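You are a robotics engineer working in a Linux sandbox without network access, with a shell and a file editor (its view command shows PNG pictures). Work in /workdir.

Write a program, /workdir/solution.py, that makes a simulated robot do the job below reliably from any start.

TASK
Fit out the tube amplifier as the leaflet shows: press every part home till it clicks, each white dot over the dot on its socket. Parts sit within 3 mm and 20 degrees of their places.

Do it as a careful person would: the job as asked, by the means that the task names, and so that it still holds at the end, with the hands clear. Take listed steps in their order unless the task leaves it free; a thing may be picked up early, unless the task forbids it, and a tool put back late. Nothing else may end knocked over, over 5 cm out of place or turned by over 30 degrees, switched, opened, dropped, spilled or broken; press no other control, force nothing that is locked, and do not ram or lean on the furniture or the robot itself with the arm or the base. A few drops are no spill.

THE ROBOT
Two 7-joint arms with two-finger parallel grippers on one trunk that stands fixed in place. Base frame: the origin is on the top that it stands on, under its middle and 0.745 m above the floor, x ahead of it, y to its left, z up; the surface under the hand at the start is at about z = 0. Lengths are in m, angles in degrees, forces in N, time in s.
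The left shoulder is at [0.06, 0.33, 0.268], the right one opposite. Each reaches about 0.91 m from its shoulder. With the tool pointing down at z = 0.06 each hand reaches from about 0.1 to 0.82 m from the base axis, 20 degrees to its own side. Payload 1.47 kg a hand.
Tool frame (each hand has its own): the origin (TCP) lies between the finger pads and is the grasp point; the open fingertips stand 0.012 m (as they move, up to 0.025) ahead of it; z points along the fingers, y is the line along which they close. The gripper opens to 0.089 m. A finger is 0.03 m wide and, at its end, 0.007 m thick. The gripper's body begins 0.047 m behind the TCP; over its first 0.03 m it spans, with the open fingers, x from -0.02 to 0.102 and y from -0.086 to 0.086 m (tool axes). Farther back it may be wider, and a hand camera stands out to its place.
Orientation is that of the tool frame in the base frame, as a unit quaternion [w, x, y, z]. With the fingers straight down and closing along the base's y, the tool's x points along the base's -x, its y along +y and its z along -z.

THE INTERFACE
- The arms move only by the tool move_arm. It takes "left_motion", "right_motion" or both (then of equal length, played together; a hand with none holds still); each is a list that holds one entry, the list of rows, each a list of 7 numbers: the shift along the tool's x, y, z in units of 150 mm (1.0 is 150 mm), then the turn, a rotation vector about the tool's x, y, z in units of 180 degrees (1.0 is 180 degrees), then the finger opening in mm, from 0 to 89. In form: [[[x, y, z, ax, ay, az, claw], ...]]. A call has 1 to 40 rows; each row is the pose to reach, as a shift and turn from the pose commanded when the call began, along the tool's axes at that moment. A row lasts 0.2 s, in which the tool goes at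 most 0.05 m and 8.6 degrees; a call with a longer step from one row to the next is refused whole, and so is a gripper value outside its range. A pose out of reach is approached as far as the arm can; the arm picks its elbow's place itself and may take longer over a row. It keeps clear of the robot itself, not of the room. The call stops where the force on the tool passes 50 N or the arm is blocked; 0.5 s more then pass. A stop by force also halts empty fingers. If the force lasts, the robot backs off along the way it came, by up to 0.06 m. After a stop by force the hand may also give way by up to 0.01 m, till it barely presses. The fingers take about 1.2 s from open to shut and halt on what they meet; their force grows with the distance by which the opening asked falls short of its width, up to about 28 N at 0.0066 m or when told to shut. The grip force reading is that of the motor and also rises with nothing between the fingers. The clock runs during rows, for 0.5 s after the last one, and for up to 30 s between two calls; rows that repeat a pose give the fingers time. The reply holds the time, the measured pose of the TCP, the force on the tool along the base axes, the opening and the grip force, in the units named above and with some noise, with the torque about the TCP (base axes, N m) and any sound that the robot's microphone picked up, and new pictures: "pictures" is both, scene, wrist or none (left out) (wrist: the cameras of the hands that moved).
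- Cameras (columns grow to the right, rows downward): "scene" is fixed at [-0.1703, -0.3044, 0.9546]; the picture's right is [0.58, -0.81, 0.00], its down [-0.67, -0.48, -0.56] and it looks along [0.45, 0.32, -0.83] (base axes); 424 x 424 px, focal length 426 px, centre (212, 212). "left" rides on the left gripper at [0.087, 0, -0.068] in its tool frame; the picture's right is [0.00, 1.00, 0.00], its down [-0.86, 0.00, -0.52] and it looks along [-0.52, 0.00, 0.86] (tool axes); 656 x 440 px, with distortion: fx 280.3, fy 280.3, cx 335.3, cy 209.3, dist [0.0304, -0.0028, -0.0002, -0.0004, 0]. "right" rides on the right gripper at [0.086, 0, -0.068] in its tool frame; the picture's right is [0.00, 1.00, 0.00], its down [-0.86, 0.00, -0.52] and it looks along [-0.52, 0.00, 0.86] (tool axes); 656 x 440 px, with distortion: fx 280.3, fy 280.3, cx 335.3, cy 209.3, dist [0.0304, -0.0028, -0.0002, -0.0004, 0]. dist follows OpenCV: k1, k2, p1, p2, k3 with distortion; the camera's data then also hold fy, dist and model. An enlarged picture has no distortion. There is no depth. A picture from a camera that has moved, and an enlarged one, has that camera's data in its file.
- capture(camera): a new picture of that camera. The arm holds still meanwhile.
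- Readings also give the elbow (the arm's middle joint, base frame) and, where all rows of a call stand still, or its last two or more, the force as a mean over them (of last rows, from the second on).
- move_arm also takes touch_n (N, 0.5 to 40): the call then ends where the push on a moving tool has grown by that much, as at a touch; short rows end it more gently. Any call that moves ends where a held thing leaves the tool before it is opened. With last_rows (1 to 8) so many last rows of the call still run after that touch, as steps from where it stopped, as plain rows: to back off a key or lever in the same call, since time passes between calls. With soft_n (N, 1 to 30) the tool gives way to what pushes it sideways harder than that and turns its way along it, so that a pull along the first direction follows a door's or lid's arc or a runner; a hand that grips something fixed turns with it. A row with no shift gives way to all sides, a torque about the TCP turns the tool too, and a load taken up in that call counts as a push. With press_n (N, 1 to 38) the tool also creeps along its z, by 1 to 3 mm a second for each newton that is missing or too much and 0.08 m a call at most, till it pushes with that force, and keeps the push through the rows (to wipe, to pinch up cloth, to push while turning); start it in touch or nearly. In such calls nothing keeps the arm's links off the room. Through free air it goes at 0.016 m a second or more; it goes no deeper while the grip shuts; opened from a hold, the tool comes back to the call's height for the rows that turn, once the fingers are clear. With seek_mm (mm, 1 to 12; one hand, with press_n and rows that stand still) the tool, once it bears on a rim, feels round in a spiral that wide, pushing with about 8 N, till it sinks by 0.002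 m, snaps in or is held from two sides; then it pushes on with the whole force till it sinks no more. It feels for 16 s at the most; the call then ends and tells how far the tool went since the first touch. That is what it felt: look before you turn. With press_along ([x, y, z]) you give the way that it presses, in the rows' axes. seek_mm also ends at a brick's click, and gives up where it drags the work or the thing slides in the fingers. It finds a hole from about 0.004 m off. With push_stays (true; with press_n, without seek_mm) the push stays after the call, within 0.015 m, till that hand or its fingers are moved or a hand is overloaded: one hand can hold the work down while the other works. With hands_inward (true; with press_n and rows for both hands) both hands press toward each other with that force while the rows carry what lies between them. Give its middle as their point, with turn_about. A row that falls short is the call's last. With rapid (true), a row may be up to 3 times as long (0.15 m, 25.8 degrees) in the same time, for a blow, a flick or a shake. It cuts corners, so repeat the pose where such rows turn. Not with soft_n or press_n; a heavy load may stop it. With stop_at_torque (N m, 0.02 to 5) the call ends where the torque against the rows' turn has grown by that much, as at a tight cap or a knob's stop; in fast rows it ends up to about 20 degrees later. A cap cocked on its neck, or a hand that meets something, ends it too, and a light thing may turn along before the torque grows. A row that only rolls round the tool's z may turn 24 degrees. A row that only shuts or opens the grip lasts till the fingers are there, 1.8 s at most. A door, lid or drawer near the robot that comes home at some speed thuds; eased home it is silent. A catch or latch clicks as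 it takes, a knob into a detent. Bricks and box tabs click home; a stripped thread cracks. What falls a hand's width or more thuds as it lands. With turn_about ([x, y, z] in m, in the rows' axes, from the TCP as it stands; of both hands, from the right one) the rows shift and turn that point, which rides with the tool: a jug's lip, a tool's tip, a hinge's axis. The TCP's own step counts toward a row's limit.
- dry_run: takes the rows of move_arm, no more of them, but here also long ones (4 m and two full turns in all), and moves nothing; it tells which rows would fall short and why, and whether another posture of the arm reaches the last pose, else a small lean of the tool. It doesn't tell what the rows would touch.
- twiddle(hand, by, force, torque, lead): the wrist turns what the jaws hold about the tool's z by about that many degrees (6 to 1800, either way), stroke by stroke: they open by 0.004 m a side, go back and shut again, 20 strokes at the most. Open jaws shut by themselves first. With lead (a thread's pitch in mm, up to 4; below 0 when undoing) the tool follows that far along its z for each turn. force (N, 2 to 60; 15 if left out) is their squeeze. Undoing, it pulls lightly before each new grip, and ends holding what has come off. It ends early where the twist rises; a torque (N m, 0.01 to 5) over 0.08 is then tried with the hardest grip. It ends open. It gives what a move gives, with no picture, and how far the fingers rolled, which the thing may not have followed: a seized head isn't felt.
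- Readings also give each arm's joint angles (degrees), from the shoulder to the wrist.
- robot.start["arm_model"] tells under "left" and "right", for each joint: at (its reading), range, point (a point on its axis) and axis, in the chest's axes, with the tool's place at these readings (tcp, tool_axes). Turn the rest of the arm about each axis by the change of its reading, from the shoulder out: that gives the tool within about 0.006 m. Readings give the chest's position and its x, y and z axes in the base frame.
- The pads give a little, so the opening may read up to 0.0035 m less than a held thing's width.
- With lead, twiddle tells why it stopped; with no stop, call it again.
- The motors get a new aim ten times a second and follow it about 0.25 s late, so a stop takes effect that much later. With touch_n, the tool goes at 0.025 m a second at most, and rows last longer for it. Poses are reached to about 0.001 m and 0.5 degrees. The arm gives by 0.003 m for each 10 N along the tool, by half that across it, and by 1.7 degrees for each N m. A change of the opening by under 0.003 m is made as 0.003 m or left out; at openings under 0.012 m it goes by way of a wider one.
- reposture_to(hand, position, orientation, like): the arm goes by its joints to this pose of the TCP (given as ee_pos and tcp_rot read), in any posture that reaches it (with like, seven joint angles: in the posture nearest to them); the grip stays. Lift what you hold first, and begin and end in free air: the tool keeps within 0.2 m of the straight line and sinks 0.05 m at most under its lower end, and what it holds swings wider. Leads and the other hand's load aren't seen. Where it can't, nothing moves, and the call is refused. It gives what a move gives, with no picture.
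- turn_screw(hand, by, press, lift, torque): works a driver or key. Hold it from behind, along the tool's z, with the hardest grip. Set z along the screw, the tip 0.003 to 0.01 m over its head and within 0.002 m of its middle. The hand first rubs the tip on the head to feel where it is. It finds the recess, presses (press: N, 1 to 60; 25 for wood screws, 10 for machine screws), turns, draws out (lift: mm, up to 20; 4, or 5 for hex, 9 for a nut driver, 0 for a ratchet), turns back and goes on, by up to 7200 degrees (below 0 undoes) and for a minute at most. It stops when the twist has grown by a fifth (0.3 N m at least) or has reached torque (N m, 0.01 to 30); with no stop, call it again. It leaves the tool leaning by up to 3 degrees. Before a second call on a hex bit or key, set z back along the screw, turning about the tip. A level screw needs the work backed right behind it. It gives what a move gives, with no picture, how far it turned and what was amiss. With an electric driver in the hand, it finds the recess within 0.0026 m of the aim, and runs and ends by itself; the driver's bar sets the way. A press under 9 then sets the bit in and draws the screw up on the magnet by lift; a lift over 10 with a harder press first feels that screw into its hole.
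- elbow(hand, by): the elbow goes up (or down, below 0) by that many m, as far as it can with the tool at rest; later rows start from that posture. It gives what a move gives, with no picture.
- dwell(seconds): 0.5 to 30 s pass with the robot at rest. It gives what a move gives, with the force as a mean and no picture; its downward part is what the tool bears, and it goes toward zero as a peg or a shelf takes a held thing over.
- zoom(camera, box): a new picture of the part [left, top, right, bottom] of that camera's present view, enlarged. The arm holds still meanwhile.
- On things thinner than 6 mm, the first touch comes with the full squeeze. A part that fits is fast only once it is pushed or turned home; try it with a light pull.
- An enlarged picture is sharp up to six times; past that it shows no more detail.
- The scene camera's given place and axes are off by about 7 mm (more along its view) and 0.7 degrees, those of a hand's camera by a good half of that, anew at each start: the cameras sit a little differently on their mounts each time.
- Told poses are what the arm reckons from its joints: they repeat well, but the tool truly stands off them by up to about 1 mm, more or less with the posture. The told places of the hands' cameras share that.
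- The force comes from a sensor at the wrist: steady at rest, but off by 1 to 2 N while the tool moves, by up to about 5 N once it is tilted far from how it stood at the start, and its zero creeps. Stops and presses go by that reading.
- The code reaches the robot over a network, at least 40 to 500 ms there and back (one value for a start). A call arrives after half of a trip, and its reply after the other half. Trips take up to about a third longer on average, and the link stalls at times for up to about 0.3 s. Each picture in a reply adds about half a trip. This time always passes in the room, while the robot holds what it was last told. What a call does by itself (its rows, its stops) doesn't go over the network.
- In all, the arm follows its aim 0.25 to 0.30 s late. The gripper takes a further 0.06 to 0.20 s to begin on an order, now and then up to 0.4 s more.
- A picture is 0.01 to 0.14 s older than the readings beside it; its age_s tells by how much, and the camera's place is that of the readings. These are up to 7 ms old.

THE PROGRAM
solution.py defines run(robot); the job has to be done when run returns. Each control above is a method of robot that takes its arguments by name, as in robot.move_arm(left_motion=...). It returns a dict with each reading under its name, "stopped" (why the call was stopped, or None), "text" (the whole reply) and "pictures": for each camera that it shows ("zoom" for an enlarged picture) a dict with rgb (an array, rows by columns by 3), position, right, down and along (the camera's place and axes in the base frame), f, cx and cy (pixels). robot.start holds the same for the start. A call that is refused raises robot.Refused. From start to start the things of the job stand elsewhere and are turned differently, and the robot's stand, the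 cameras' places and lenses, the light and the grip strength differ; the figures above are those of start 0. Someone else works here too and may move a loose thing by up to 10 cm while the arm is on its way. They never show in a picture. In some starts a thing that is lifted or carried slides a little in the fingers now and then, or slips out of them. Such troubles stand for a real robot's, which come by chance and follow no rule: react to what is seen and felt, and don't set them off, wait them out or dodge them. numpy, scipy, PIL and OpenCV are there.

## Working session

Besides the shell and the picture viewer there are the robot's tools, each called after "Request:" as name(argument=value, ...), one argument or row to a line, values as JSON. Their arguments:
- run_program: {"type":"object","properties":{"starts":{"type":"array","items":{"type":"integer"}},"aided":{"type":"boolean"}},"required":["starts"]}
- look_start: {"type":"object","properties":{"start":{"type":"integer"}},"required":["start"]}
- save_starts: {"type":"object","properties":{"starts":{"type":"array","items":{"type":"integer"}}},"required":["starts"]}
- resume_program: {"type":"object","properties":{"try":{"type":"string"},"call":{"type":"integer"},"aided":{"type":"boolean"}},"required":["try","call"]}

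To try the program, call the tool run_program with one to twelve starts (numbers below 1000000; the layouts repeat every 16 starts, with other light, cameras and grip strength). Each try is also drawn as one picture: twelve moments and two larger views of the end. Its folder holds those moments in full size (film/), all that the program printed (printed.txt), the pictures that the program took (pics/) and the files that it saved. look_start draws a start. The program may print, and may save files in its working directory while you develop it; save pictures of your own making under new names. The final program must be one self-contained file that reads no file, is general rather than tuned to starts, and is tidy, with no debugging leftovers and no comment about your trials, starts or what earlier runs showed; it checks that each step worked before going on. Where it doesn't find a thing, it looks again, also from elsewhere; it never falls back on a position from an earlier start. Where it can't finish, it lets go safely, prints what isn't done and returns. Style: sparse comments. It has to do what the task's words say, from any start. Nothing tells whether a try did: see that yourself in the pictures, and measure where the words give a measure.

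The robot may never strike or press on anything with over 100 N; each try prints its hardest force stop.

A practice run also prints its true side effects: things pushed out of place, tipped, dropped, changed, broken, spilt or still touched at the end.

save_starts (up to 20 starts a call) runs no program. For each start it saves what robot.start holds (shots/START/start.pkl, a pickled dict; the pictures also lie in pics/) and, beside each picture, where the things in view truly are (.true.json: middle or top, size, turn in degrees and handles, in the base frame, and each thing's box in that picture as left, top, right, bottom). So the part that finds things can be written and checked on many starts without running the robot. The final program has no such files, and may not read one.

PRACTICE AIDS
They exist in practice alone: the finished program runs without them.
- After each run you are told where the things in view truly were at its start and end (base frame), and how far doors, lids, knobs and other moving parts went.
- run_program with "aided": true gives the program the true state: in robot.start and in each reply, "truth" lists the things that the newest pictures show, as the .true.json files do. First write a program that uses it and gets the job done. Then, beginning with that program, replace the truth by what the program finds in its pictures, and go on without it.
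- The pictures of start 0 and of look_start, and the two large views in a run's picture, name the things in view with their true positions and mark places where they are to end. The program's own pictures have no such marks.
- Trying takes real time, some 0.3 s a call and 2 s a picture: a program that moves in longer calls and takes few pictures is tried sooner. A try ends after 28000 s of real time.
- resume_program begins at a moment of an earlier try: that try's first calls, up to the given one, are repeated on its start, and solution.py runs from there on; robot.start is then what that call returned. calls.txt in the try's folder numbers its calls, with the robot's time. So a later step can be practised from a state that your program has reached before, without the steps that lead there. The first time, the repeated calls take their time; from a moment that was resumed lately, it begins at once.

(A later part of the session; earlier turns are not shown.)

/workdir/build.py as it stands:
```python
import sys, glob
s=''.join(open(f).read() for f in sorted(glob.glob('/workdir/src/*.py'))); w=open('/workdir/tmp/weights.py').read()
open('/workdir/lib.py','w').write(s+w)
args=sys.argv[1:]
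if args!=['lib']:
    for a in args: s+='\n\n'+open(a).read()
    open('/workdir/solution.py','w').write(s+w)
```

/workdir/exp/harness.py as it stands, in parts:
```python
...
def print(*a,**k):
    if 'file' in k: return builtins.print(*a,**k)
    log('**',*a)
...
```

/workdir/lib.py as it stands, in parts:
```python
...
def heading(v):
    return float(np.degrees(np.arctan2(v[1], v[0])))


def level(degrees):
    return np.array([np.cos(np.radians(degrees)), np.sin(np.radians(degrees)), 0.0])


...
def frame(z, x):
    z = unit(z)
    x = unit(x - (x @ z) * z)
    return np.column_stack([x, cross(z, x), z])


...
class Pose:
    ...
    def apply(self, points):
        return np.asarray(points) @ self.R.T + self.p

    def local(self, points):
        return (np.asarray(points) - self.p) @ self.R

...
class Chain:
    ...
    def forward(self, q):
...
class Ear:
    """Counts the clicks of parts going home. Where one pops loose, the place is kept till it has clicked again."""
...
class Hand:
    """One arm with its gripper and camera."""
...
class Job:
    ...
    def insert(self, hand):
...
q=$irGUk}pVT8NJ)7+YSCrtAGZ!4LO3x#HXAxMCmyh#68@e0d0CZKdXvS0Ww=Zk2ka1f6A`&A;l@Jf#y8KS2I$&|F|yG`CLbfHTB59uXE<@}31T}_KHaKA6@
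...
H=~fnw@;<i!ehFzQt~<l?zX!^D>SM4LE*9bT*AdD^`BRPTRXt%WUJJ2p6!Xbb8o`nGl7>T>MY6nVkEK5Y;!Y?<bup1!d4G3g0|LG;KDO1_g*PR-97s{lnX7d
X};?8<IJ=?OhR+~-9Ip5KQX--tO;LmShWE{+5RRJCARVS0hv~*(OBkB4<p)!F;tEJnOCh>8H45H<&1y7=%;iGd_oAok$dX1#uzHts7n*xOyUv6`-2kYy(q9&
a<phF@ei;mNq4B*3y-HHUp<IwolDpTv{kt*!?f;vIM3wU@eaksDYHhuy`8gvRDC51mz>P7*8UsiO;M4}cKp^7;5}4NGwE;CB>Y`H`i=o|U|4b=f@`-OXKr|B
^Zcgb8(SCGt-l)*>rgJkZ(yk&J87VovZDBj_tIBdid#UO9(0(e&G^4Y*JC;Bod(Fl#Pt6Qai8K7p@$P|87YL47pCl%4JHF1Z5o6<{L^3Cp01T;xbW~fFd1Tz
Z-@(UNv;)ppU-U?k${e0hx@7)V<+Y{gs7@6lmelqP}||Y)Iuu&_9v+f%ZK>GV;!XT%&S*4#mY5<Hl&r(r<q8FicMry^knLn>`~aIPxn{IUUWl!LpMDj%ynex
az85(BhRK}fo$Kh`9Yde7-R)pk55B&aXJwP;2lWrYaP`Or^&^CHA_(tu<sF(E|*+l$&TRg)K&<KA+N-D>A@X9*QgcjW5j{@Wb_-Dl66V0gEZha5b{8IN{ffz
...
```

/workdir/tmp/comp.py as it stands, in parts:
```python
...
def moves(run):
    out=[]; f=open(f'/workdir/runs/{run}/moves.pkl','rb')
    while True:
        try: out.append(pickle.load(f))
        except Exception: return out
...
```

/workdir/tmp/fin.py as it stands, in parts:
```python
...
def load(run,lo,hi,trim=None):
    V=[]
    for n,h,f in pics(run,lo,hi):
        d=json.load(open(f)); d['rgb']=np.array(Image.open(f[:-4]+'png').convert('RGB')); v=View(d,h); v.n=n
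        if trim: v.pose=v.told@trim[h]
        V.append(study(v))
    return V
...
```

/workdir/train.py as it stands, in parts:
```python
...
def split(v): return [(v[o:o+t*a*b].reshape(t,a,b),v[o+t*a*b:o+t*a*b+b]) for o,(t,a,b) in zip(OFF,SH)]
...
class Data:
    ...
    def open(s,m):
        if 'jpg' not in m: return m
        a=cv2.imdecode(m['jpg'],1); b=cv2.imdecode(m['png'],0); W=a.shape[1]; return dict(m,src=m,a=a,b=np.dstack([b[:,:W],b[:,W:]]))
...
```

Request:
resume_program(
  try="043_start232",
  call=1303,
  aided=true,
)

```text
start 232: the program ran to its end; ended at 2288 s after 29 calls; force stops 0; side effects: none; picture: runs/046_start232/film.png
truly, at the start (base frame, m): tube amplifier chassis middle [0.206, -0.033, 0.059], turned 180.0 degrees; black power tube middle [0.224, 0.184, 0.026], turned 52.0 degrees; black power tube middle [0.369, 0.317, 0.037], turned -96.0 degrees; black power tube middle [0.224, 0.09, 0.016], turned -92.0 degrees; black power tube middle [0.366, 0.157, 0.06], turned -98.0 degrees; brown rectifier tube middle [0.18, 0.268, 0.029], turned -89.0 degrees; blue capacitor middle [0.228, 0.375, 0.027], turned -109.0 degrees; blue capacitor middle [0.387, 0.065, 0.017], turned -99.0 degrees; small radio tube middle [0.34, -0.351, 0.021], turned -1.0 degrees; tube shield middle [0.416, -0.465, 0.024], turned 108.0 degrees; small radio tube middle [0.273, -0.159, 0.011], turned -56.0 degrees; tube shield middle [0.185, -0.173, 0.014], turned -32.0 degrees; small radio tube middle [0.253, -0.341, 0.02], turned -23.0 degrees; tube shield middle [0.249, -0.455, 0.024], turned -114.0 degrees; pilot lamp jewel middle [0.213, 0.328, 0.019], turned 79.0 degrees; tube amplifier leaflet middle [0.545, -0.05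, 0.133], turned -90.0 degrees
truly, at the end (base frame, m): tube amplifier chassis middle [0.206, -0.033, 0.059], turned 180.0 degrees; black power tube middle [0.098, -0.041, 0.094], turned -179.0 degrees; black power tube middle [0.15, -0.041, 0.095], turned -178.0 degrees; black power tube middle [0.262, -0.042, 0.094], turned 180.0 degrees; black power tube middle [0.314, -0.042, 0.094], turned 179.0 degrees; brown rectifier tube middle [0.206, -0.041, 0.099], turned -176.0 degrees; blue capacitor middle [0.316, 0.01, 0.082], turned 179.0 degrees; blue capacitor middle [0.096, 0.011, 0.082], turned 177.0 degrees; tube shield middle [0.206, 0.007, 0.077], turned 122.0 degrees; tube shield middle [0.151, 0.007, 0.077], turned 152.0 degrees; tube shield middle [0.261, 0.006, 0.077], turned 146.0 degrees; amplifier knob middle [0.207, 0.049, 0.057], turned -18.0 degrees; amplifier knob middle [0.152, 0.049, 0.057], turned 145.0 degrees; amplifier knob middle [0.262, 0.048, 0.057], turned -170.0 degrees; pilot lamp jewel middle [0.097, 0.052, 0.057], turned 125.0 degrees; second tube amplifier parts board middle [0.288, -0.354, 0.011], turned -90.0 degrees
```

```bash
cd /workdir; cp tmp/final042.py solution.py; cut -c1-220 runs/045_start232/log.txt | head -70
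```

```text
cut: runs/045_start232/log.txt: No such file or directory
```

```bash
cd /workdir; cut -c1-220 runs/046_start232/log.txt | head -50; grep -h -B3 -A6 'left hand stopped' runs/043_*/log.txt | cut -c1-250
```

```text
[0 0s] insert right
[1 2242s]     short right [212. 234. 196.] goal [212. 234. 208.] turn 0 q [array([-36.,  -9.,  -1., 109.,  -0.,  81., -45.]), array([ 37.,  32.,  49.,  90., -26.,  69.,  30.])] F [ 0.1  0.5 -0.1]
[2 2245s]     travel right [240. 192. 196.] goal [ 343. -568.  340.] [-0. -0. -1.] q [ 27.  26.  53. 100. -23.  66.  25.]
[2 2245s] ** Setback: the right hand stopped short
[2 2245s] insert right
[12 2264s]     seat right (0.11, -0.085) try 1 tool x 105 chassis 180 lean 0.0
[12 2264s]     hover true-est [-0.2 -0.5  0.4] tilt 0 0 yaw 124.0 -90
[24 2278s]     heard: snap
[24 2278s]     bear 57.8:0 55.9:0 55.6:4 54.1:1/3 49.7:0 49.6:3 49.6:5 49.5:10 49.4:12 48.4:14/2
[25 2280s]     pushed pilot jewel None clicks 1 F [0.6 0.6 0.9] off base [ 0.9 -0.2] tool [-0.4  0.8] z -0.1
[25 2280s]     home true-est [ 1.8 -1.1 -0.5] tilt 0 0 yaw 125.0 180
[1032 1505s]    STOPPED stopped in row 5 (left hand): the arm was blocked (arm near the other arm); the commanded pose is now the measured one
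[1032 1505s]     short left [ 228. -315.  134.] goal [ 230. -317.   93.] turn 1 q [array([ 76.,  46.,  -2.,  66.,   2.,  69., -11.]), array([-37., -10.,   3., 109.,   1.,  81., 135.])] F [-0.7  1.  -1.4]
[1032 1505s]     travel left [ 228. -315.  134.] goal [ 230. -317.   93.] [ 0. -0. -1.] q [ 76.  46.  -2.  66.   2.  69. -11.]
[1032 1505s] ** Setback: the left hand stopped short
[1033 1507s] fetch knob 
[1042 1520s] take left [ 230. -317.   19.] 
[1049 1534s]     grip left crown cost 0.0 lean 0 w 24.6 open 41 F [-0.4  0.4  1.2]
[1049 1534s]     before true-est [-0.2  0.1  0.5] tilt 0 0 yaw -21.0 -131
[1050 1535s]     width 24.4 force [-0.4  0.8  1.2]
[1051 1537s]     brought None [ 0. -0.  0.]  F [-0.4  0.6  0.7]
--
[1175 1922s] fetch knob 
[1183 1937s]    STOPPED stopped (left hand): the arm was blocked (arm near the other arm); the commanded pose is now the measured one
[1183 1937s]     travel left [ 215. -225.  214.] goal [ 239. -299.  184.] [-0.2 -0.  -1. ] q [ 68.   8.   3. 118.  29.  34.  -7.]
[1183 1937s] ** Setback: the left hand stopped on its way
[1183 1937s] fetch knob 
[1190 1948s] take left [ 195. -306.   19.] 
[1191 1951s]    REFUSED reposture_to it found no way there; nothing moved [0.19528500541121835, -0.3060947432950482, 0.19200892762259003] [78. 39.  0. 68. -0. 73.  5.] [array([  63.,   21.,    0.,   97.,   32.,   57., -137.]), array([-32., -10.,   3.
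[1192 1953s]    REFUSED reposture_to it found no way there; nothing moved [0.19528500541121835, -0.3060947432950482, 0.24200892762259005] [78. 39.  0. 60. -0. 81.  5.] [array([  65.,   19.,   -3.,   92.,   31.,   63., -134.]), array([-32., -10.,   3.
[1193 1955s]    REFUSED reposture_to it found no way there; nothing moved [0.19528500541121835, -0.3060947432950482, 0.30200892762259] [78. 42.  0. 44. -0. 94.  5.] [array([  64.,   18.,   -2.,   84.,   29.,   71., -130.]), array([-32., -10.,   3., 1
[1194 1957s]    REFUSED reposture_to it found no way there; nothing moved [0.19528500541121835, -0.3060947432950482, 0.19200892762259003] [78. 39.  0. 68. -0. 73.  5.] [array([ 65.,  46., -10.,  36.,  21.,  97., -67.]), array([-32., -10.,   3., 109.,
```

```bash
cd /workdir; ls runs/*/log.txt | wc -l; grep -A1 "arm was blocked" runs/0[2-4]*/log.txt | grep -v '^--' | sed 's/; the commanded.*//; s/runs\///; s/\/log.txt//' | cut -c1-230 | tail -60
```

```text
107
030_start81:[1233 1990s]    STOPPED stopped in row 1 (right hand): the arm was blocked
030_start81-[1233 1990s]     bear 61.1:0 58.8:0 57.5:2/3 56.8:4~1.2 54.5:2/6~1.2 53.4:2/7~1.3 52.7:4/9~1.2 52.6:6/9~1.4 52.5:8/11~1.3 52.5:10/14~1.2 52.4:13/16~1.1 52.4:14/21~1.1 52.3:15/25~1.1 52.2:17/29~1.1 52.1:18/35 52.0:19/40
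030_start93:[1112 1504s]    STOPPED stopped in row 1 (left hand): the arm was blocked
030_start93-[1112 1504s]     bear 60.2:-0 59.1:0 58.3:3~1.1 55.7:1/4~1.2 54.4:2/4~1.5 52.4:2/5~1.2 51.2:3/6~1.3 49.7:3/8~1.4 49.2:5/7~1.5 49.2:9/8~1.5 49.2:10/10~1.4 49.2:11/13~1.3 49.1:13/16~1.3 49.1:15/19~1.2 49.1:15/25~1.2 49.0
033_start98:[536 759s]    STOPPED stopped in row 3 (left hand): the arm was blocked (arm near the other arm)
033_start98-[536 759s] ** Setback: the fingers met something beside the knob
037_start146:[1422 2007s]    STOPPED stopped in row 6 (left hand): the arm was blocked (arm near the other arm)
037_start146-[1422 2007s]     short left [ 229. -316.  131.] goal [ 230. -317.   93.] turn 0 q [array([ 76.,  46.,  -2.,  66.,   1.,  69., -18.]), array([-37., -10.,   3., 109.,   0.,  81.,  90.])] F [-0.4  0.1 -4.6]
038_start162:[1080 1965s]    STOPPED stopped in row 5 (left hand): the arm was blocked (arm near the other arm)
038_start162-[1080 1965s]     short left [ 228. -316.  127.] goal [ 229. -318.   93.] turn 0 q [array([74., 46.,  2., 67., -1., 68., -6.]), array([-37., -10.,   3., 109.,   0.,  81., 134.])] F [-0.3  0.2 -1.6]
043_start226:[1032 1505s]    STOPPED stopped in row 5 (left hand): the arm was blocked (arm near the other arm)
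043_start226-[1032 1505s]     short left [ 228. -315.  134.] goal [ 230. -317.   93.] turn 1 q [array([ 76.,  46.,  -2.,  66.,   2.,  69., -11.]), array([-37., -10.,   3., 109.,   1.,  81., 135.])] F [-0.7  1.  -1.4]
043_start235:[1183 1937s]    STOPPED stopped (left hand): the arm was blocked (arm near the other arm)
043_start235-[1183 1937s]     travel left [ 215. -225.  214.] goal [ 239. -299.  184.] [-0.2 -0.  -1. ] q [ 68.   8.   3. 118.  29.  34.  -7.]
```

```bash
cd /workdir; tail -n 6 exp/harness.py; cat src/e_grips.py | sed -n 1,165p; grep -n "PEDESTAL\|MAST" src/c_shapes.py; python3 - <<'E'
import pickle,numpy as np
s=pickle.load(open('shots/232/start.pkl','rb'))
for k,v in s['arm_model']['left'].items(): print(k,np.round(v,3).tolist())
E
```

```text
RECS=open('moves.pkl','wb'); _arrive=Hand.arrive
def arrive(self,reply,goal):
    pickle.dump(dict(n=SPY.n,t=SPY.t,hand=self.name,goal=tup(goal),p=reply[self.name+'_ee_pos'],rot=reply[self.name+'_tcp_rot'],q=reply[self.name+'_joint angles'],F=reply[self.name+'_contact_force'],M=reply[self.name+'_moment'],w=reply[self.name+'_grip_width'],stopped=reply['stopped'],
        held=self.held and (self.held.kind.label,tup(self.held.pose)),heard=re.findall('heard:.*',reply['text']),tag=getattr(SPY,'tag',None) if 'tag' in SPY.__dict__ else None),RECS); RECS.flush()
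    return _arrive(self,reply,goal)
Hand.arrive=arrive


# ---------------------------------------------------------------- grips

CROWN, WAIST, SHIFT = "crown", "waist", "shift"


@functools.lru_cache(None)
def skin(millimetres):
    """Points all over the gripper at that opening, closest on the fingertips."""
    points = []
    for piece in gripper(min(millimetres / 1000, OPEN)):
        corners, spacing = piece.reshape(2, 2, 2, 3), 0.005 if piece[:, 2].max() > 0 else 0.011
        counts = [2 + int(np.linalg.norm(np.diff(corners, axis=k), axis=-1).max() / spacing) for k in range(3)]
        grid = np.einsum("ia,jb,kc,abcd->ijkd", *[np.linspace([1, 0], [0, 1], n) for n in counts], corners)
        outer = np.ones(counts, bool)
        outer[1:-1, 1:-1, 1:-1] = False
        points.append(grid[outer])
    return np.vstack(points)


def body(opening, held=None):
    """Points on the gripper and on what it holds, in the tool frame."""
    points = skin(round(1000 * opening))
    return points if held is None else np.vstack([points, held.pose.apply(held.kind.surface)])


def gripper_at(tool, opening):
    return Thing([Hull(piece) for piece in gripper(opening)], tool)


class Clutter:
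    """Things to keep clear of, with the table under them."""

    def __init__(self, things, table=0.0):
        self.table = table
        self.shapes = [(thing.pose, shape) for thing in things for shape in thing.shapes]
        corners = [pose.apply(shape.corners) for pose, shape in self.shapes]
        self.low, self.high = (np.reshape([end(c, 0) for c in corners], (-1, 3)) for end in (np.min, np.max))

    def distances(self, points, enough):
        least = np.minimum(points[:, 2] - self.table, enough)
        low, high = self.low - enough, self.high + enough
        for i in np.nonzero(np.all((low < points.max(0)) & (high > points.min(0)), 1))[0]:
            near = np.nonzero(np.all((points > low[i]) & (points < high[i]), 1))[0]
            pose, shape = self.shapes[i]
            least[near] = np.minimum(least[near], shape.distance(pose.local(points[near])))
        return least

    def clearance(self, points, poses, enough=0.01):
        least = enough
        for pose in poses:
            least = min(least, self.distances(pose.apply(points), enough).min())
            if least < -0.006:
                break
        return least


def tightness(clearance, wanted=0.004):
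    return np.inf if clearance < 0.0008 else 4 * max(0.0, 1 - clearance / wanted) ** 2


def cheapest(options, surcharge, limit=np.inf):
    """Of (cost, option) pairs, the one that is cheapest with its surcharge, which is only reckoned where it matters."""
    best, choice = limit, None
    for rank, (cost, option) in enumerate(sorted(options, key=lambda pair: pair[0])):
        if cost >= best or (choice and rank > 1000):
            break
        total = cost + surcharge(option)
        if total < best:
            best, choice = total, option
    return best, choice


@dataclass
class Grip:
    """A tool pose in the part's frame. CROWN serves to press it home, WAIST to hand it over, SHIFT to lay it elsewhere."""
    cost: float
    use: str
    tool: Pose
    width: float
    opening: float

    def approach(self, part):
        tool = part @ self.tool
        return [tool.advanced(-back) for back in (0.003, 0.01, 0.02, 0.035, 0.06)]


def with_openings(cost, use, tool, width):
    return [Grip(cost + extra, use, tool, width, width + play)
            for play, extra in ((0.016, 0), (0.01, 0.3), (0.006, 1.2)) if width + play <= OPEN]


def crown_grips(kind, yaws):
    for (short, cost), yaw in itertools.product(((0, 0), (0.003, 0.7)), yaws):
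        tip = kind.reach + short
        width = 2 * kind.radius_at(np.linspace(tip, tip + 0.036, 19)).max()
        yield from with_openings(cost, CROWN, Pose(Z * (tip + fingertip(width)), pointing_down(yaw)), width)


def ranked(choices):
    return {choice: 0.2 * rank for rank, choice in enumerate(choices)}


def side_grips(kind, use, waists, pitches, rolls, asides=(0,)):
    """Grips across the part, from its +x side. Pitches lean the hand toward its top, rolls round it; all carry costs.
    Asides set the part off the middle of the pads."""
    heights = np.arange(0.0005, kind.length, 0.001)
    radii = kind.radius_at(heights)
    bites = {0.009: 0, 0.006: 0.05, 0.004: 0.25, 0.0028: 0.7, 0.001: 0.9, -0.001: 1.1}
    for waist, pitch, bite, aside in itertools.product(waists, pitches, bites, asides):
        cos, sin = level(pitch)[:2]
        across, deep = aside + cos * (heights - waist), bite + sin * (heights - waist)
        padded = (np.abs(across) < 0.015) & (deep > 0.002)
        width = 2 * radii[padded].max(initial=0)
        hold = np.sum(np.minimum(deep / 0.005, 1)[padded & (radii > width / 2 - 0.0015)])
        if hold < 3:
            continue
        cost = waists[waist] + pitches[pitch] + bites[bite] + 40 * abs(aside) + 6 / hold + 2 * (width < 1.5 * kind.radius)
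        for roll, flip in itertools.product(rolls, (1, -1)):
            edge = sin * level(roll) - cos * Z
            R = frame(-cos * level(roll) - sin * Z, flip * edge)
            tool = Pose(Z * waist + aside * edge, R).advanced(bite - fingertip(width))
            yield from with_openings(cost + rolls[roll] + 0.6 * (use == WAIST and flip < 0), use, tool, width)


def end_grips(kind):
    """Grips from end to end, for a part with no room at its sides."""
    for roll, aside, bite, flip in itertools.product((0, 15, -15, 30, -30), (0, 0.005, -0.005, 0.01, -0.01),
                                                     (0.008, 0.005), (1, -1)):
        R = frame(-level(roll), flip * level(roll + 90))
        tool = Pose(Z * kind.length / 2 + aside * R[:, 0], R).advanced(bite - fingertip(kind.length))
        yield from with_openings(3 + 0.02 * abs(roll) + 60 * abs(aside) + 0.004 / bite, SHIFT, tool, kind.length)


@functools.lru_cache(None)
def grips_for(kind):
    """All ways to take up a part whose +x side faces up, with the corners of the fingertips and each approach."""
    def leans(cost, *angles):
        return {sign * lean: cost * lean for lean in angles for sign in (1, -1)}

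    grips = list(crown_grips(kind, range(0, 360, 15)))
    if not kind.waists:
        pitches = {pitch: 3 + np.clip(30 - pitch, 0, 30) / 10 for pitch in (-45, -25, 0, 12, 22, 30, 40, 60, 75, 90)}
        rolls = leans(0.001, 0, 12, 25, 45, 68, 90, 112, 135, 158, 180)
        grips += side_grips(kind, SHIFT, {0.008: 0}, pitches, rolls, (0, 0.004, -0.004, 0.009, -0.009))
    else:
        grips += side_grips(kind, WAIST, ranked(kind.waists), leans(0.015, 0, 12, 25), leans(0.02, 0, 7, 15, 25, 38))
        waists = {waist: 3 + 15 * abs(waist - kind.length / 2) for waist in np.linspace(-0.006, kind.length + 0.002, 8)}
        grips += side_grips(kind, SHIFT, waists, leans(0.015, 0, 20, 45), leans(0.02, 0, 10, 22, 31))
        grips += end_grips(kind)
    corners = np.array(list(itertools.product(np.linspace(-0.015, 0.015, 4), (-0.007, -1e-6, 1e-6, 0.007))))
    tips = np.array([g.tool.apply(np.c_[corners + np.sign(corners) * [0, g.opening / 2], [fingertip(g.width)] * 16])
                     for g in grips])
    return grips, tips, np.array([grip.tool.axis for grip in grips])


def strokes(part, way, far):
    """Ways to move a part with the shut fingertips: shoving it from behind, or rolling it from on top.
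    Each has its cost, where the tool starts, its step, and how much of that the part follows."""
    points = part.pose.apply(part.kind.surface)
    behind = part.middle + (((points - part.middle) @ way).min() - 0.017) * way
    sides = [(yaw, aside) for yaw in (90, -90) for aside in (0, 0.006, -0.006, 0.011, -0.011)] + [(0, 0), (180, 0)]
    for (yaw, aside), lean, bite in itertools.product(sides, (0, 15, -15, 28, -28), (0.005, 0.001)):
        R = turn(way, lean) @ pointing_down(heading(way) + yaw)
106:PEDESTAL = [Turned(ROOM, [(0, 63), (11, 63), (12, 50), (130, 50), (150, 63), (600, 63)])]
107:MAST = [Turned(ROOM, [(0, 45), (30, 45)]), Box(ROOM, [-0.054, 0, 0.08], [0.066, 0.03, 0.08]),
at [36.74, 12.92, 6.1, 81.4, -1.37, 85.82, -137.26]
range [[-175.0, 175.0], [-116.0, 118.0], [-175.0, 175.0], [-3.0, 181.0], [-175.0, 175.0], [-95.0, 178.0], [-175.0, 175.0]]
point [[0.06, 0.33, 0.0], [0.06, 0.33, 0.0], [0.112, 0.291, 0.286], [0.15, 0.256, 0.274], [0.406, 0.021, 0.326], [0.406, 0.021, 0.326], [0.462, -0.03, 0.229]]
axis [[0.0, 0.0, -1.0], [0.598, 0.801, 0.0], [-0.179, 0.134, -0.975], [0.678, 0.735, -0.024], [-0.732, 0.678, 0.074], [0.679, 0.734, 0.0], [0.001, -0.001, 1.0]]Traceback (most recent call last):
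  File "<stdin>", line 3, in <module>
    return _wrapfunc(a, 'round', decimals=decimals, out=out)
    return _wrapit(obj, method, *args, **kwds)
    result = getattr(arr, method)(*args, **kwds)
numpy._core._exceptions._UFuncOutputCastingError: Cannot cast ufunc 'multiply' output from dtype('float64') to dtype('bool') with casting rule 'same_kind'
```

```bash
cd /workdir; cat fake.py; cat tmp/fk.sh; ls runs/*/moves.pkl | wc -l
```

```text
"""kinematic stand-in: python3 fake.py layouts..."""
import sys, time, traceback; sys.path.insert(0,'/workdir')
from raster import layout, loadc, RUNS
from lib import *; import lib, pickle
np.set_printoptions(precision=2,suppress=True,linewidth=170)
class R: Refused=KeyboardInterrupt
def shuffle(B,seed):
    r=np.random.default_rng(seed); L=B.fixtures[3].pose.p; d=np.array([r.choice([.548,.597])-L[0],r.choice([-.05,0,.05,.1,.15])-L[1],0])
    for t in B.fixtures+B.loose: t.pose=t.pose.shifted(d)
    old=B.chassis.pose; turned=r.choice([0,0,180])+r.normal(0,2); B.chassis.pose=old.rolled(turned)
    def room(p): return Clutter([t for t in B.things() if t is not p],table=-1).distances(p.pose.apply(p.kind.surface),.02).min()
    hard=Clutter(B.stand+B.fixtures[:1],table=-1); moved=[]
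    for p in B.loose:
        if hard.distances(p.pose.apply(p.kind.surface),.01).min()<0 or not .1<p.middle[0]<.6 or not -.5<p.middle[1]<.7 or r.random()<.35:
            while 1:
                k=p.kind; a=level(r.uniform(0,360)) if k.waists or r.random()<.2 else Z; m=np.array([r.uniform(.1,.58),r.uniform(-.48,.68),0]); g=B.ground(along(m-a*k.length/2,a).apply(k.surface))
                if np.ptp(g)>0 or g[0]>.011: continue
                m[2]=g[0]+(k.length/2 if a[2] else k.radius); p.pose=along(m-a*k.length/2,a); c=room(p)
                if c>.0003 and (c<.004 or r.random()<.1): break
    return f'd{(d*1000).round()[:2]} C{(B.chassis.pose.p*1000).round()[:2]}{heading(B.chassis.pose.R[:,0]):.0f}'
def play(seed,verbose):
    k=seed%16; rb=R(); rb.start=pickle.load(open(f'/workdir/shots/{k}/start.pkl','rb')); J=Job(rb); fx,parts=layout(k); out=[]
    def survey(): J.sweep(); J.stale=False; out.append('SURVEY')
    import signal; signal.signal(signal.SIGALRM,lambda *a:1/0); signal.alarm(400)
    J.bench.fixtures=[Thing(CHASSIS,loadc(RUNS[k])['C'])]+[Thing(s,P) for s,P in fx]; J.bench.loose=[Thing([kd],P) for kd,P in parts]
    tag=shuffle(J.bench,seed) if seed>15 else ''
    J.survey=survey; J.recheck=J.confirm=lambda *a:0; J.bench.update=lambda *a:0
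    def measure(h,v): h.sure=True; h.held.keyed=True; h.held.pose=h.held.pose if not h.held.kind.dot or getattr(h.held,'r',0) else h.held.pose.rolled(0); h.held.r=1
    J.measure=measure
    def push(h,seat,goal):
        h.move(goal); J.ear.clicks+=1; out.append(f'>{h.name[0]}{J.best_seat(h,h.held,h.width)[0]:.1f}')
    J.push=push
    for n in ('pass_over','set_down','coax'):
        def g(*a,f=getattr(J,n),n=n): out.append(n[:3]); return f(*a)
        setattr(J,n,g)
    bi=J.bring_in
    def bring_in(h):
        p=h.aim.p; bi(h); o=h.aim.apply(h.held.middle)-J.bench.middle; left=np.linalg.norm((np.clip(o,[-.1,-.28,0],[.06,.28,0])-o)[:2]); d=h.aim.p-p
        if left>.025 or d.any(): out.append(f'in{1000*np.hypot(*d[:2]):.0f}^{1000*d[2]:.0f}'+(f'left{1000*left:.0f}@{1000*o[0]:.0f},{1000*o[1]:.0f}' if left>.04 else ''))
    J.bring_in=bring_in
    tv=J.travel
    def travel(h,goal,*a):
        try: tv(h,goal,*a)
        except Setback: out.append(f'[{sys._getframe(1).f_code.co_name} {h.aim.p} q{np.degrees(h.q).round()} -> {goal.p} {np.degrees(h.chain.solve(goal)).round()}]'); raise
    J.travel=travel; sh=J.shut
    def shut(h,grip,part):
        h.fake=grip.width-.0005
        if part in J.bench.loose: out.append(f'| {part.kind.name[:3]} {h.name[0]}{grip.use[0].upper()}{J.choose_grip(h,part)[0]:.1f}'+(f'@{angle(h.tool.axis,-Z):.0f}' if angle(h.tool.axis,-Z)>20 else ''))
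        sh(h,grip,part)
    J.shut=shut
    sd=J.set_down
    def set_down(h):
        n=len(J.bench.loose); sd(h); p=J.bench.loose[-1]; out.append(f't{p.tilt:.0f}')
        up=not p.kind.waists and p.tilt<45 or p.tilt<10; low=.01 if J.bench.floors()(p.middle[None]+.05*X)!=0 else 0
        a=Z if up else unit(p.pose.axis*[1,1,0]); m=p.middle*[1,1,0]+Z*(.01+(p.kind.length/2 if up else p.kind.radius)); p.pose=along(m-a*p.kind.length/2,a)
    J.set_down=set_down
    def hm(h,goal,opening=None,stride=.03,**o):
        q=h.chain.follow(h.q,between(h.aim,goal))
        if q is None or h.chain.strain(q)==np.inf: out.append('!short'); return False
        h.q=q; h.aim=h.tool=goal
        if o.get('touch_n')==3 and stride<.0012: return False
        if opening is not None: h.asked=opening; h.width=opening or getattr(h,'fake',0)
        return True
    def sw(h,goal,posture): h.q=posture; h.aim=h.tool=goal; return True
    Hand.move=hm; Hand.swing_to=sw; Hand.capture=lambda h:V(h.tool@h.mount); lib.sense=lambda *a:1; lib.print=lambda s:out.append('**'+s[9:])
    def fit(things,*a,**k):
        for t in things: t.matched=t.seen=100
    lib.fit=fit; t=time.process_time()
    try:
        for kind in KINDS: J.fit_all(kind)
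        J.clear_hands()
    except Exception: out.append(traceback.format_exc()[-600:])
    print(seed,tag,sum(s.filled for s in J.bench.seats),f'cpu {time.process_time()-t:.0f}',[(p.kind.name[:3],(p.middle*1000).round().astype(int).tolist()) for p in J.bench.loose][:4],' '.join(out)[:1300] if verbose else ' '.join(o for o in (' '.join(out)).split('|') if '*' in o or '!' in o or 'Trace' in o or 'File' in o)[:420],flush=True)
class V:
    def __init__(s,p): s.pose=p
    def within(s,p): return s
    def project(s,p): return np.zeros(2)
if __name__=='__main__':
    for k in sys.argv[1:]: play(int(k.strip('v')),'v' in k)
cd /workdir; export OMP_NUM_THREADS=1
timeout 560 python3 fake.py v0 v2 v4 v6 v8 v10 v12 v14 > tmp/f0.log 2>&1 &
timeout 560 python3 fake.py v1 v3 v5 v7 v9 v11 v13 v15 > tmp/f1.log 2>&1; wait
cat tmp/f0.log tmp/f1.log | python3 -c "
import sys,re
for l in sys.stdin: print(l[:16],' '.join(re.findall(r'in\d+\^-?\d+(?:left\S+)?|!short|\*\*[^|]*|Trace.*',l)))"
73
```

```bash
cd /workdir; export OMP_NUM_THREADS=1; python3 build.py lib; cat > tmp/near.py <<'E'
import sys,glob,pickle; sys.path.insert(0,'/workdir')
from lib import *
np.set_printoptions(precision=0,suppress=True,linewidth=200)
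class R: pass
rb=R(); rb.start=pickle.load(open('/workdir/shots/232/start.pkl','rb')); H={n:Hand(rb,n,Ear()) for n in ('left','right')}
rows=[]
for f in sorted(glob.glob('/workdir/runs/*/moves.pkl')):
    fh=open(f,'rb'); q={}
    try:
        while True:
            r=pickle.load(fh); q[r['hand']]=np.radians(r['q'])
            if len(q)<2: continue
            h=H[r['hand']]; o=H['left' if r['hand']=='right' else 'right']
            if np.linalg.norm((np.array(r['p'])-o.base)[:2])<.26:
                rows.append((f.split('/')[-2],r['n'],r['hand'],np.array(r['p']),q[r['hand']].copy(),q[o.name].copy(),'near the other' in str(r['stopped']),np.linalg.norm(np.array(r['p'])-r['goal'][0]),r['held'] is not None,np.array(r['F'])))
    except (EOFError,pickle.UnpicklingError): pass
pickle.dump(rows,open('/workdir/tmp/near.pkl','wb')); print(len(rows))
for row in rows:
    if row[6]:
        h=H[row[2]]; o=H['left' if row[2]=='right' else 'right']
        t,p,a=h.chain.forward(row[4]); to,po,ao=o.chain.forward(row[5])
        L=Pose(po[1],frame(Z,level(heading(po[4]-po[1]))))
        print(row[:3],row[3]*1000,np.degrees(row[4]),np.degrees(row[5]),'other axis2',(L.R.T@ao[1]).round(2)*100)
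        print('   in the frame of the other shoulder: elbow',L.local(p[3])*1000,'wrist',L.local(p[4])*1000,'j7',L.local(p[6])*1000,'tcp',L.local(t.p)*1000,'cam',L.local(t.apply([.087,0,-.068]))*1000,'ax6',L.R.T@a[5]*100,'ax5',L.R.T@a[4]*100)
E
python3 tmp/near.py
```

```text
5633
('033_start98', 536, 'left') [ 228. -317.   86.] [ 71.  48.   7.  70.  -6.  62. -14.] [-36. -10.   2. 109.   0.  80.  45.] other axis2 [  3. 100.   0.]
   in the frame of the other shoulder: elbow [-169.  390.  157.] wrist [ 78. 158.  65.] j7 [133. 105. -32.] tcp [ 133.  104. -182.] cam [ 178.   31. -113.] ax6 [70. 71. -0.] ax5 [-63.  62.  47.]
('037_start146', 1422, 'left') [ 229. -316.  131.] [ 76.  46.  -2.  66.   1.  69. -18.] [-37. -10.   3. 109.   0.  81.  90.] other axis2 [  6. 100.   0.]
   in the frame of the other shoulder: elbow [-181.  384.  166.] wrist [ 78. 154. 111.] j7 [134. 104.  13.] tcp [ 133.  104. -136.] cam [177.  29. -69.] ax6 [66. 75. -0.] ax5 [-70.  61.  37.]
('038_start162', 1080, 'left') [ 228. -316.  127.] [74. 46.  2. 67. -1. 68. -6.] [-37. -10.   3. 109.   0.  81. 134.] other axis2 [  6. 100.   0.]
   in the frame of the other shoulder: elbow [-179.  387.  166.] wrist [ 77. 155. 106.] j7 [133. 104.   9.] tcp [ 133.  104. -141.] cam [190.  38. -73.] ax6 [68. 74.  0.] ax5 [-68.  62.  38.]
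('043_start226', 1032, 'left') [ 228. -315.  134.] [ 76.  46.  -2.  66.   2.  69. -11.] [-37. -10.   3. 109.   1.  81. 135.] other axis2 [  6. 100.   0.]
   in the frame of the other shoulder: elbow [-182.  384.  167.] wrist [ 78. 153. 113.] j7 [134. 104.  16.] tcp [ 133.  105. -134.] cam [187.  36. -67.] ax6 [66. 75. -0.] ax5 [-70.  61.  37.]
('043_start235', 1183, 'left') [ 215. -225.  214.] [ 68.   8.   3. 118.  29.  34.  -7.] [-32. -10.   3. 109.   1.  81. -91.] other axis2 [  7. 100.   0.]
   in the frame of the other shoulder: elbow [-240.  522.  283.] wrist [ -5. 302. 144.] j7 [ 74. 234.  78.] tcp [ 88. 165. -54.] cam [157. 161.  32.] ax6 [ 39.  83. -39.] ax5 [-59.  55.  59.]
```

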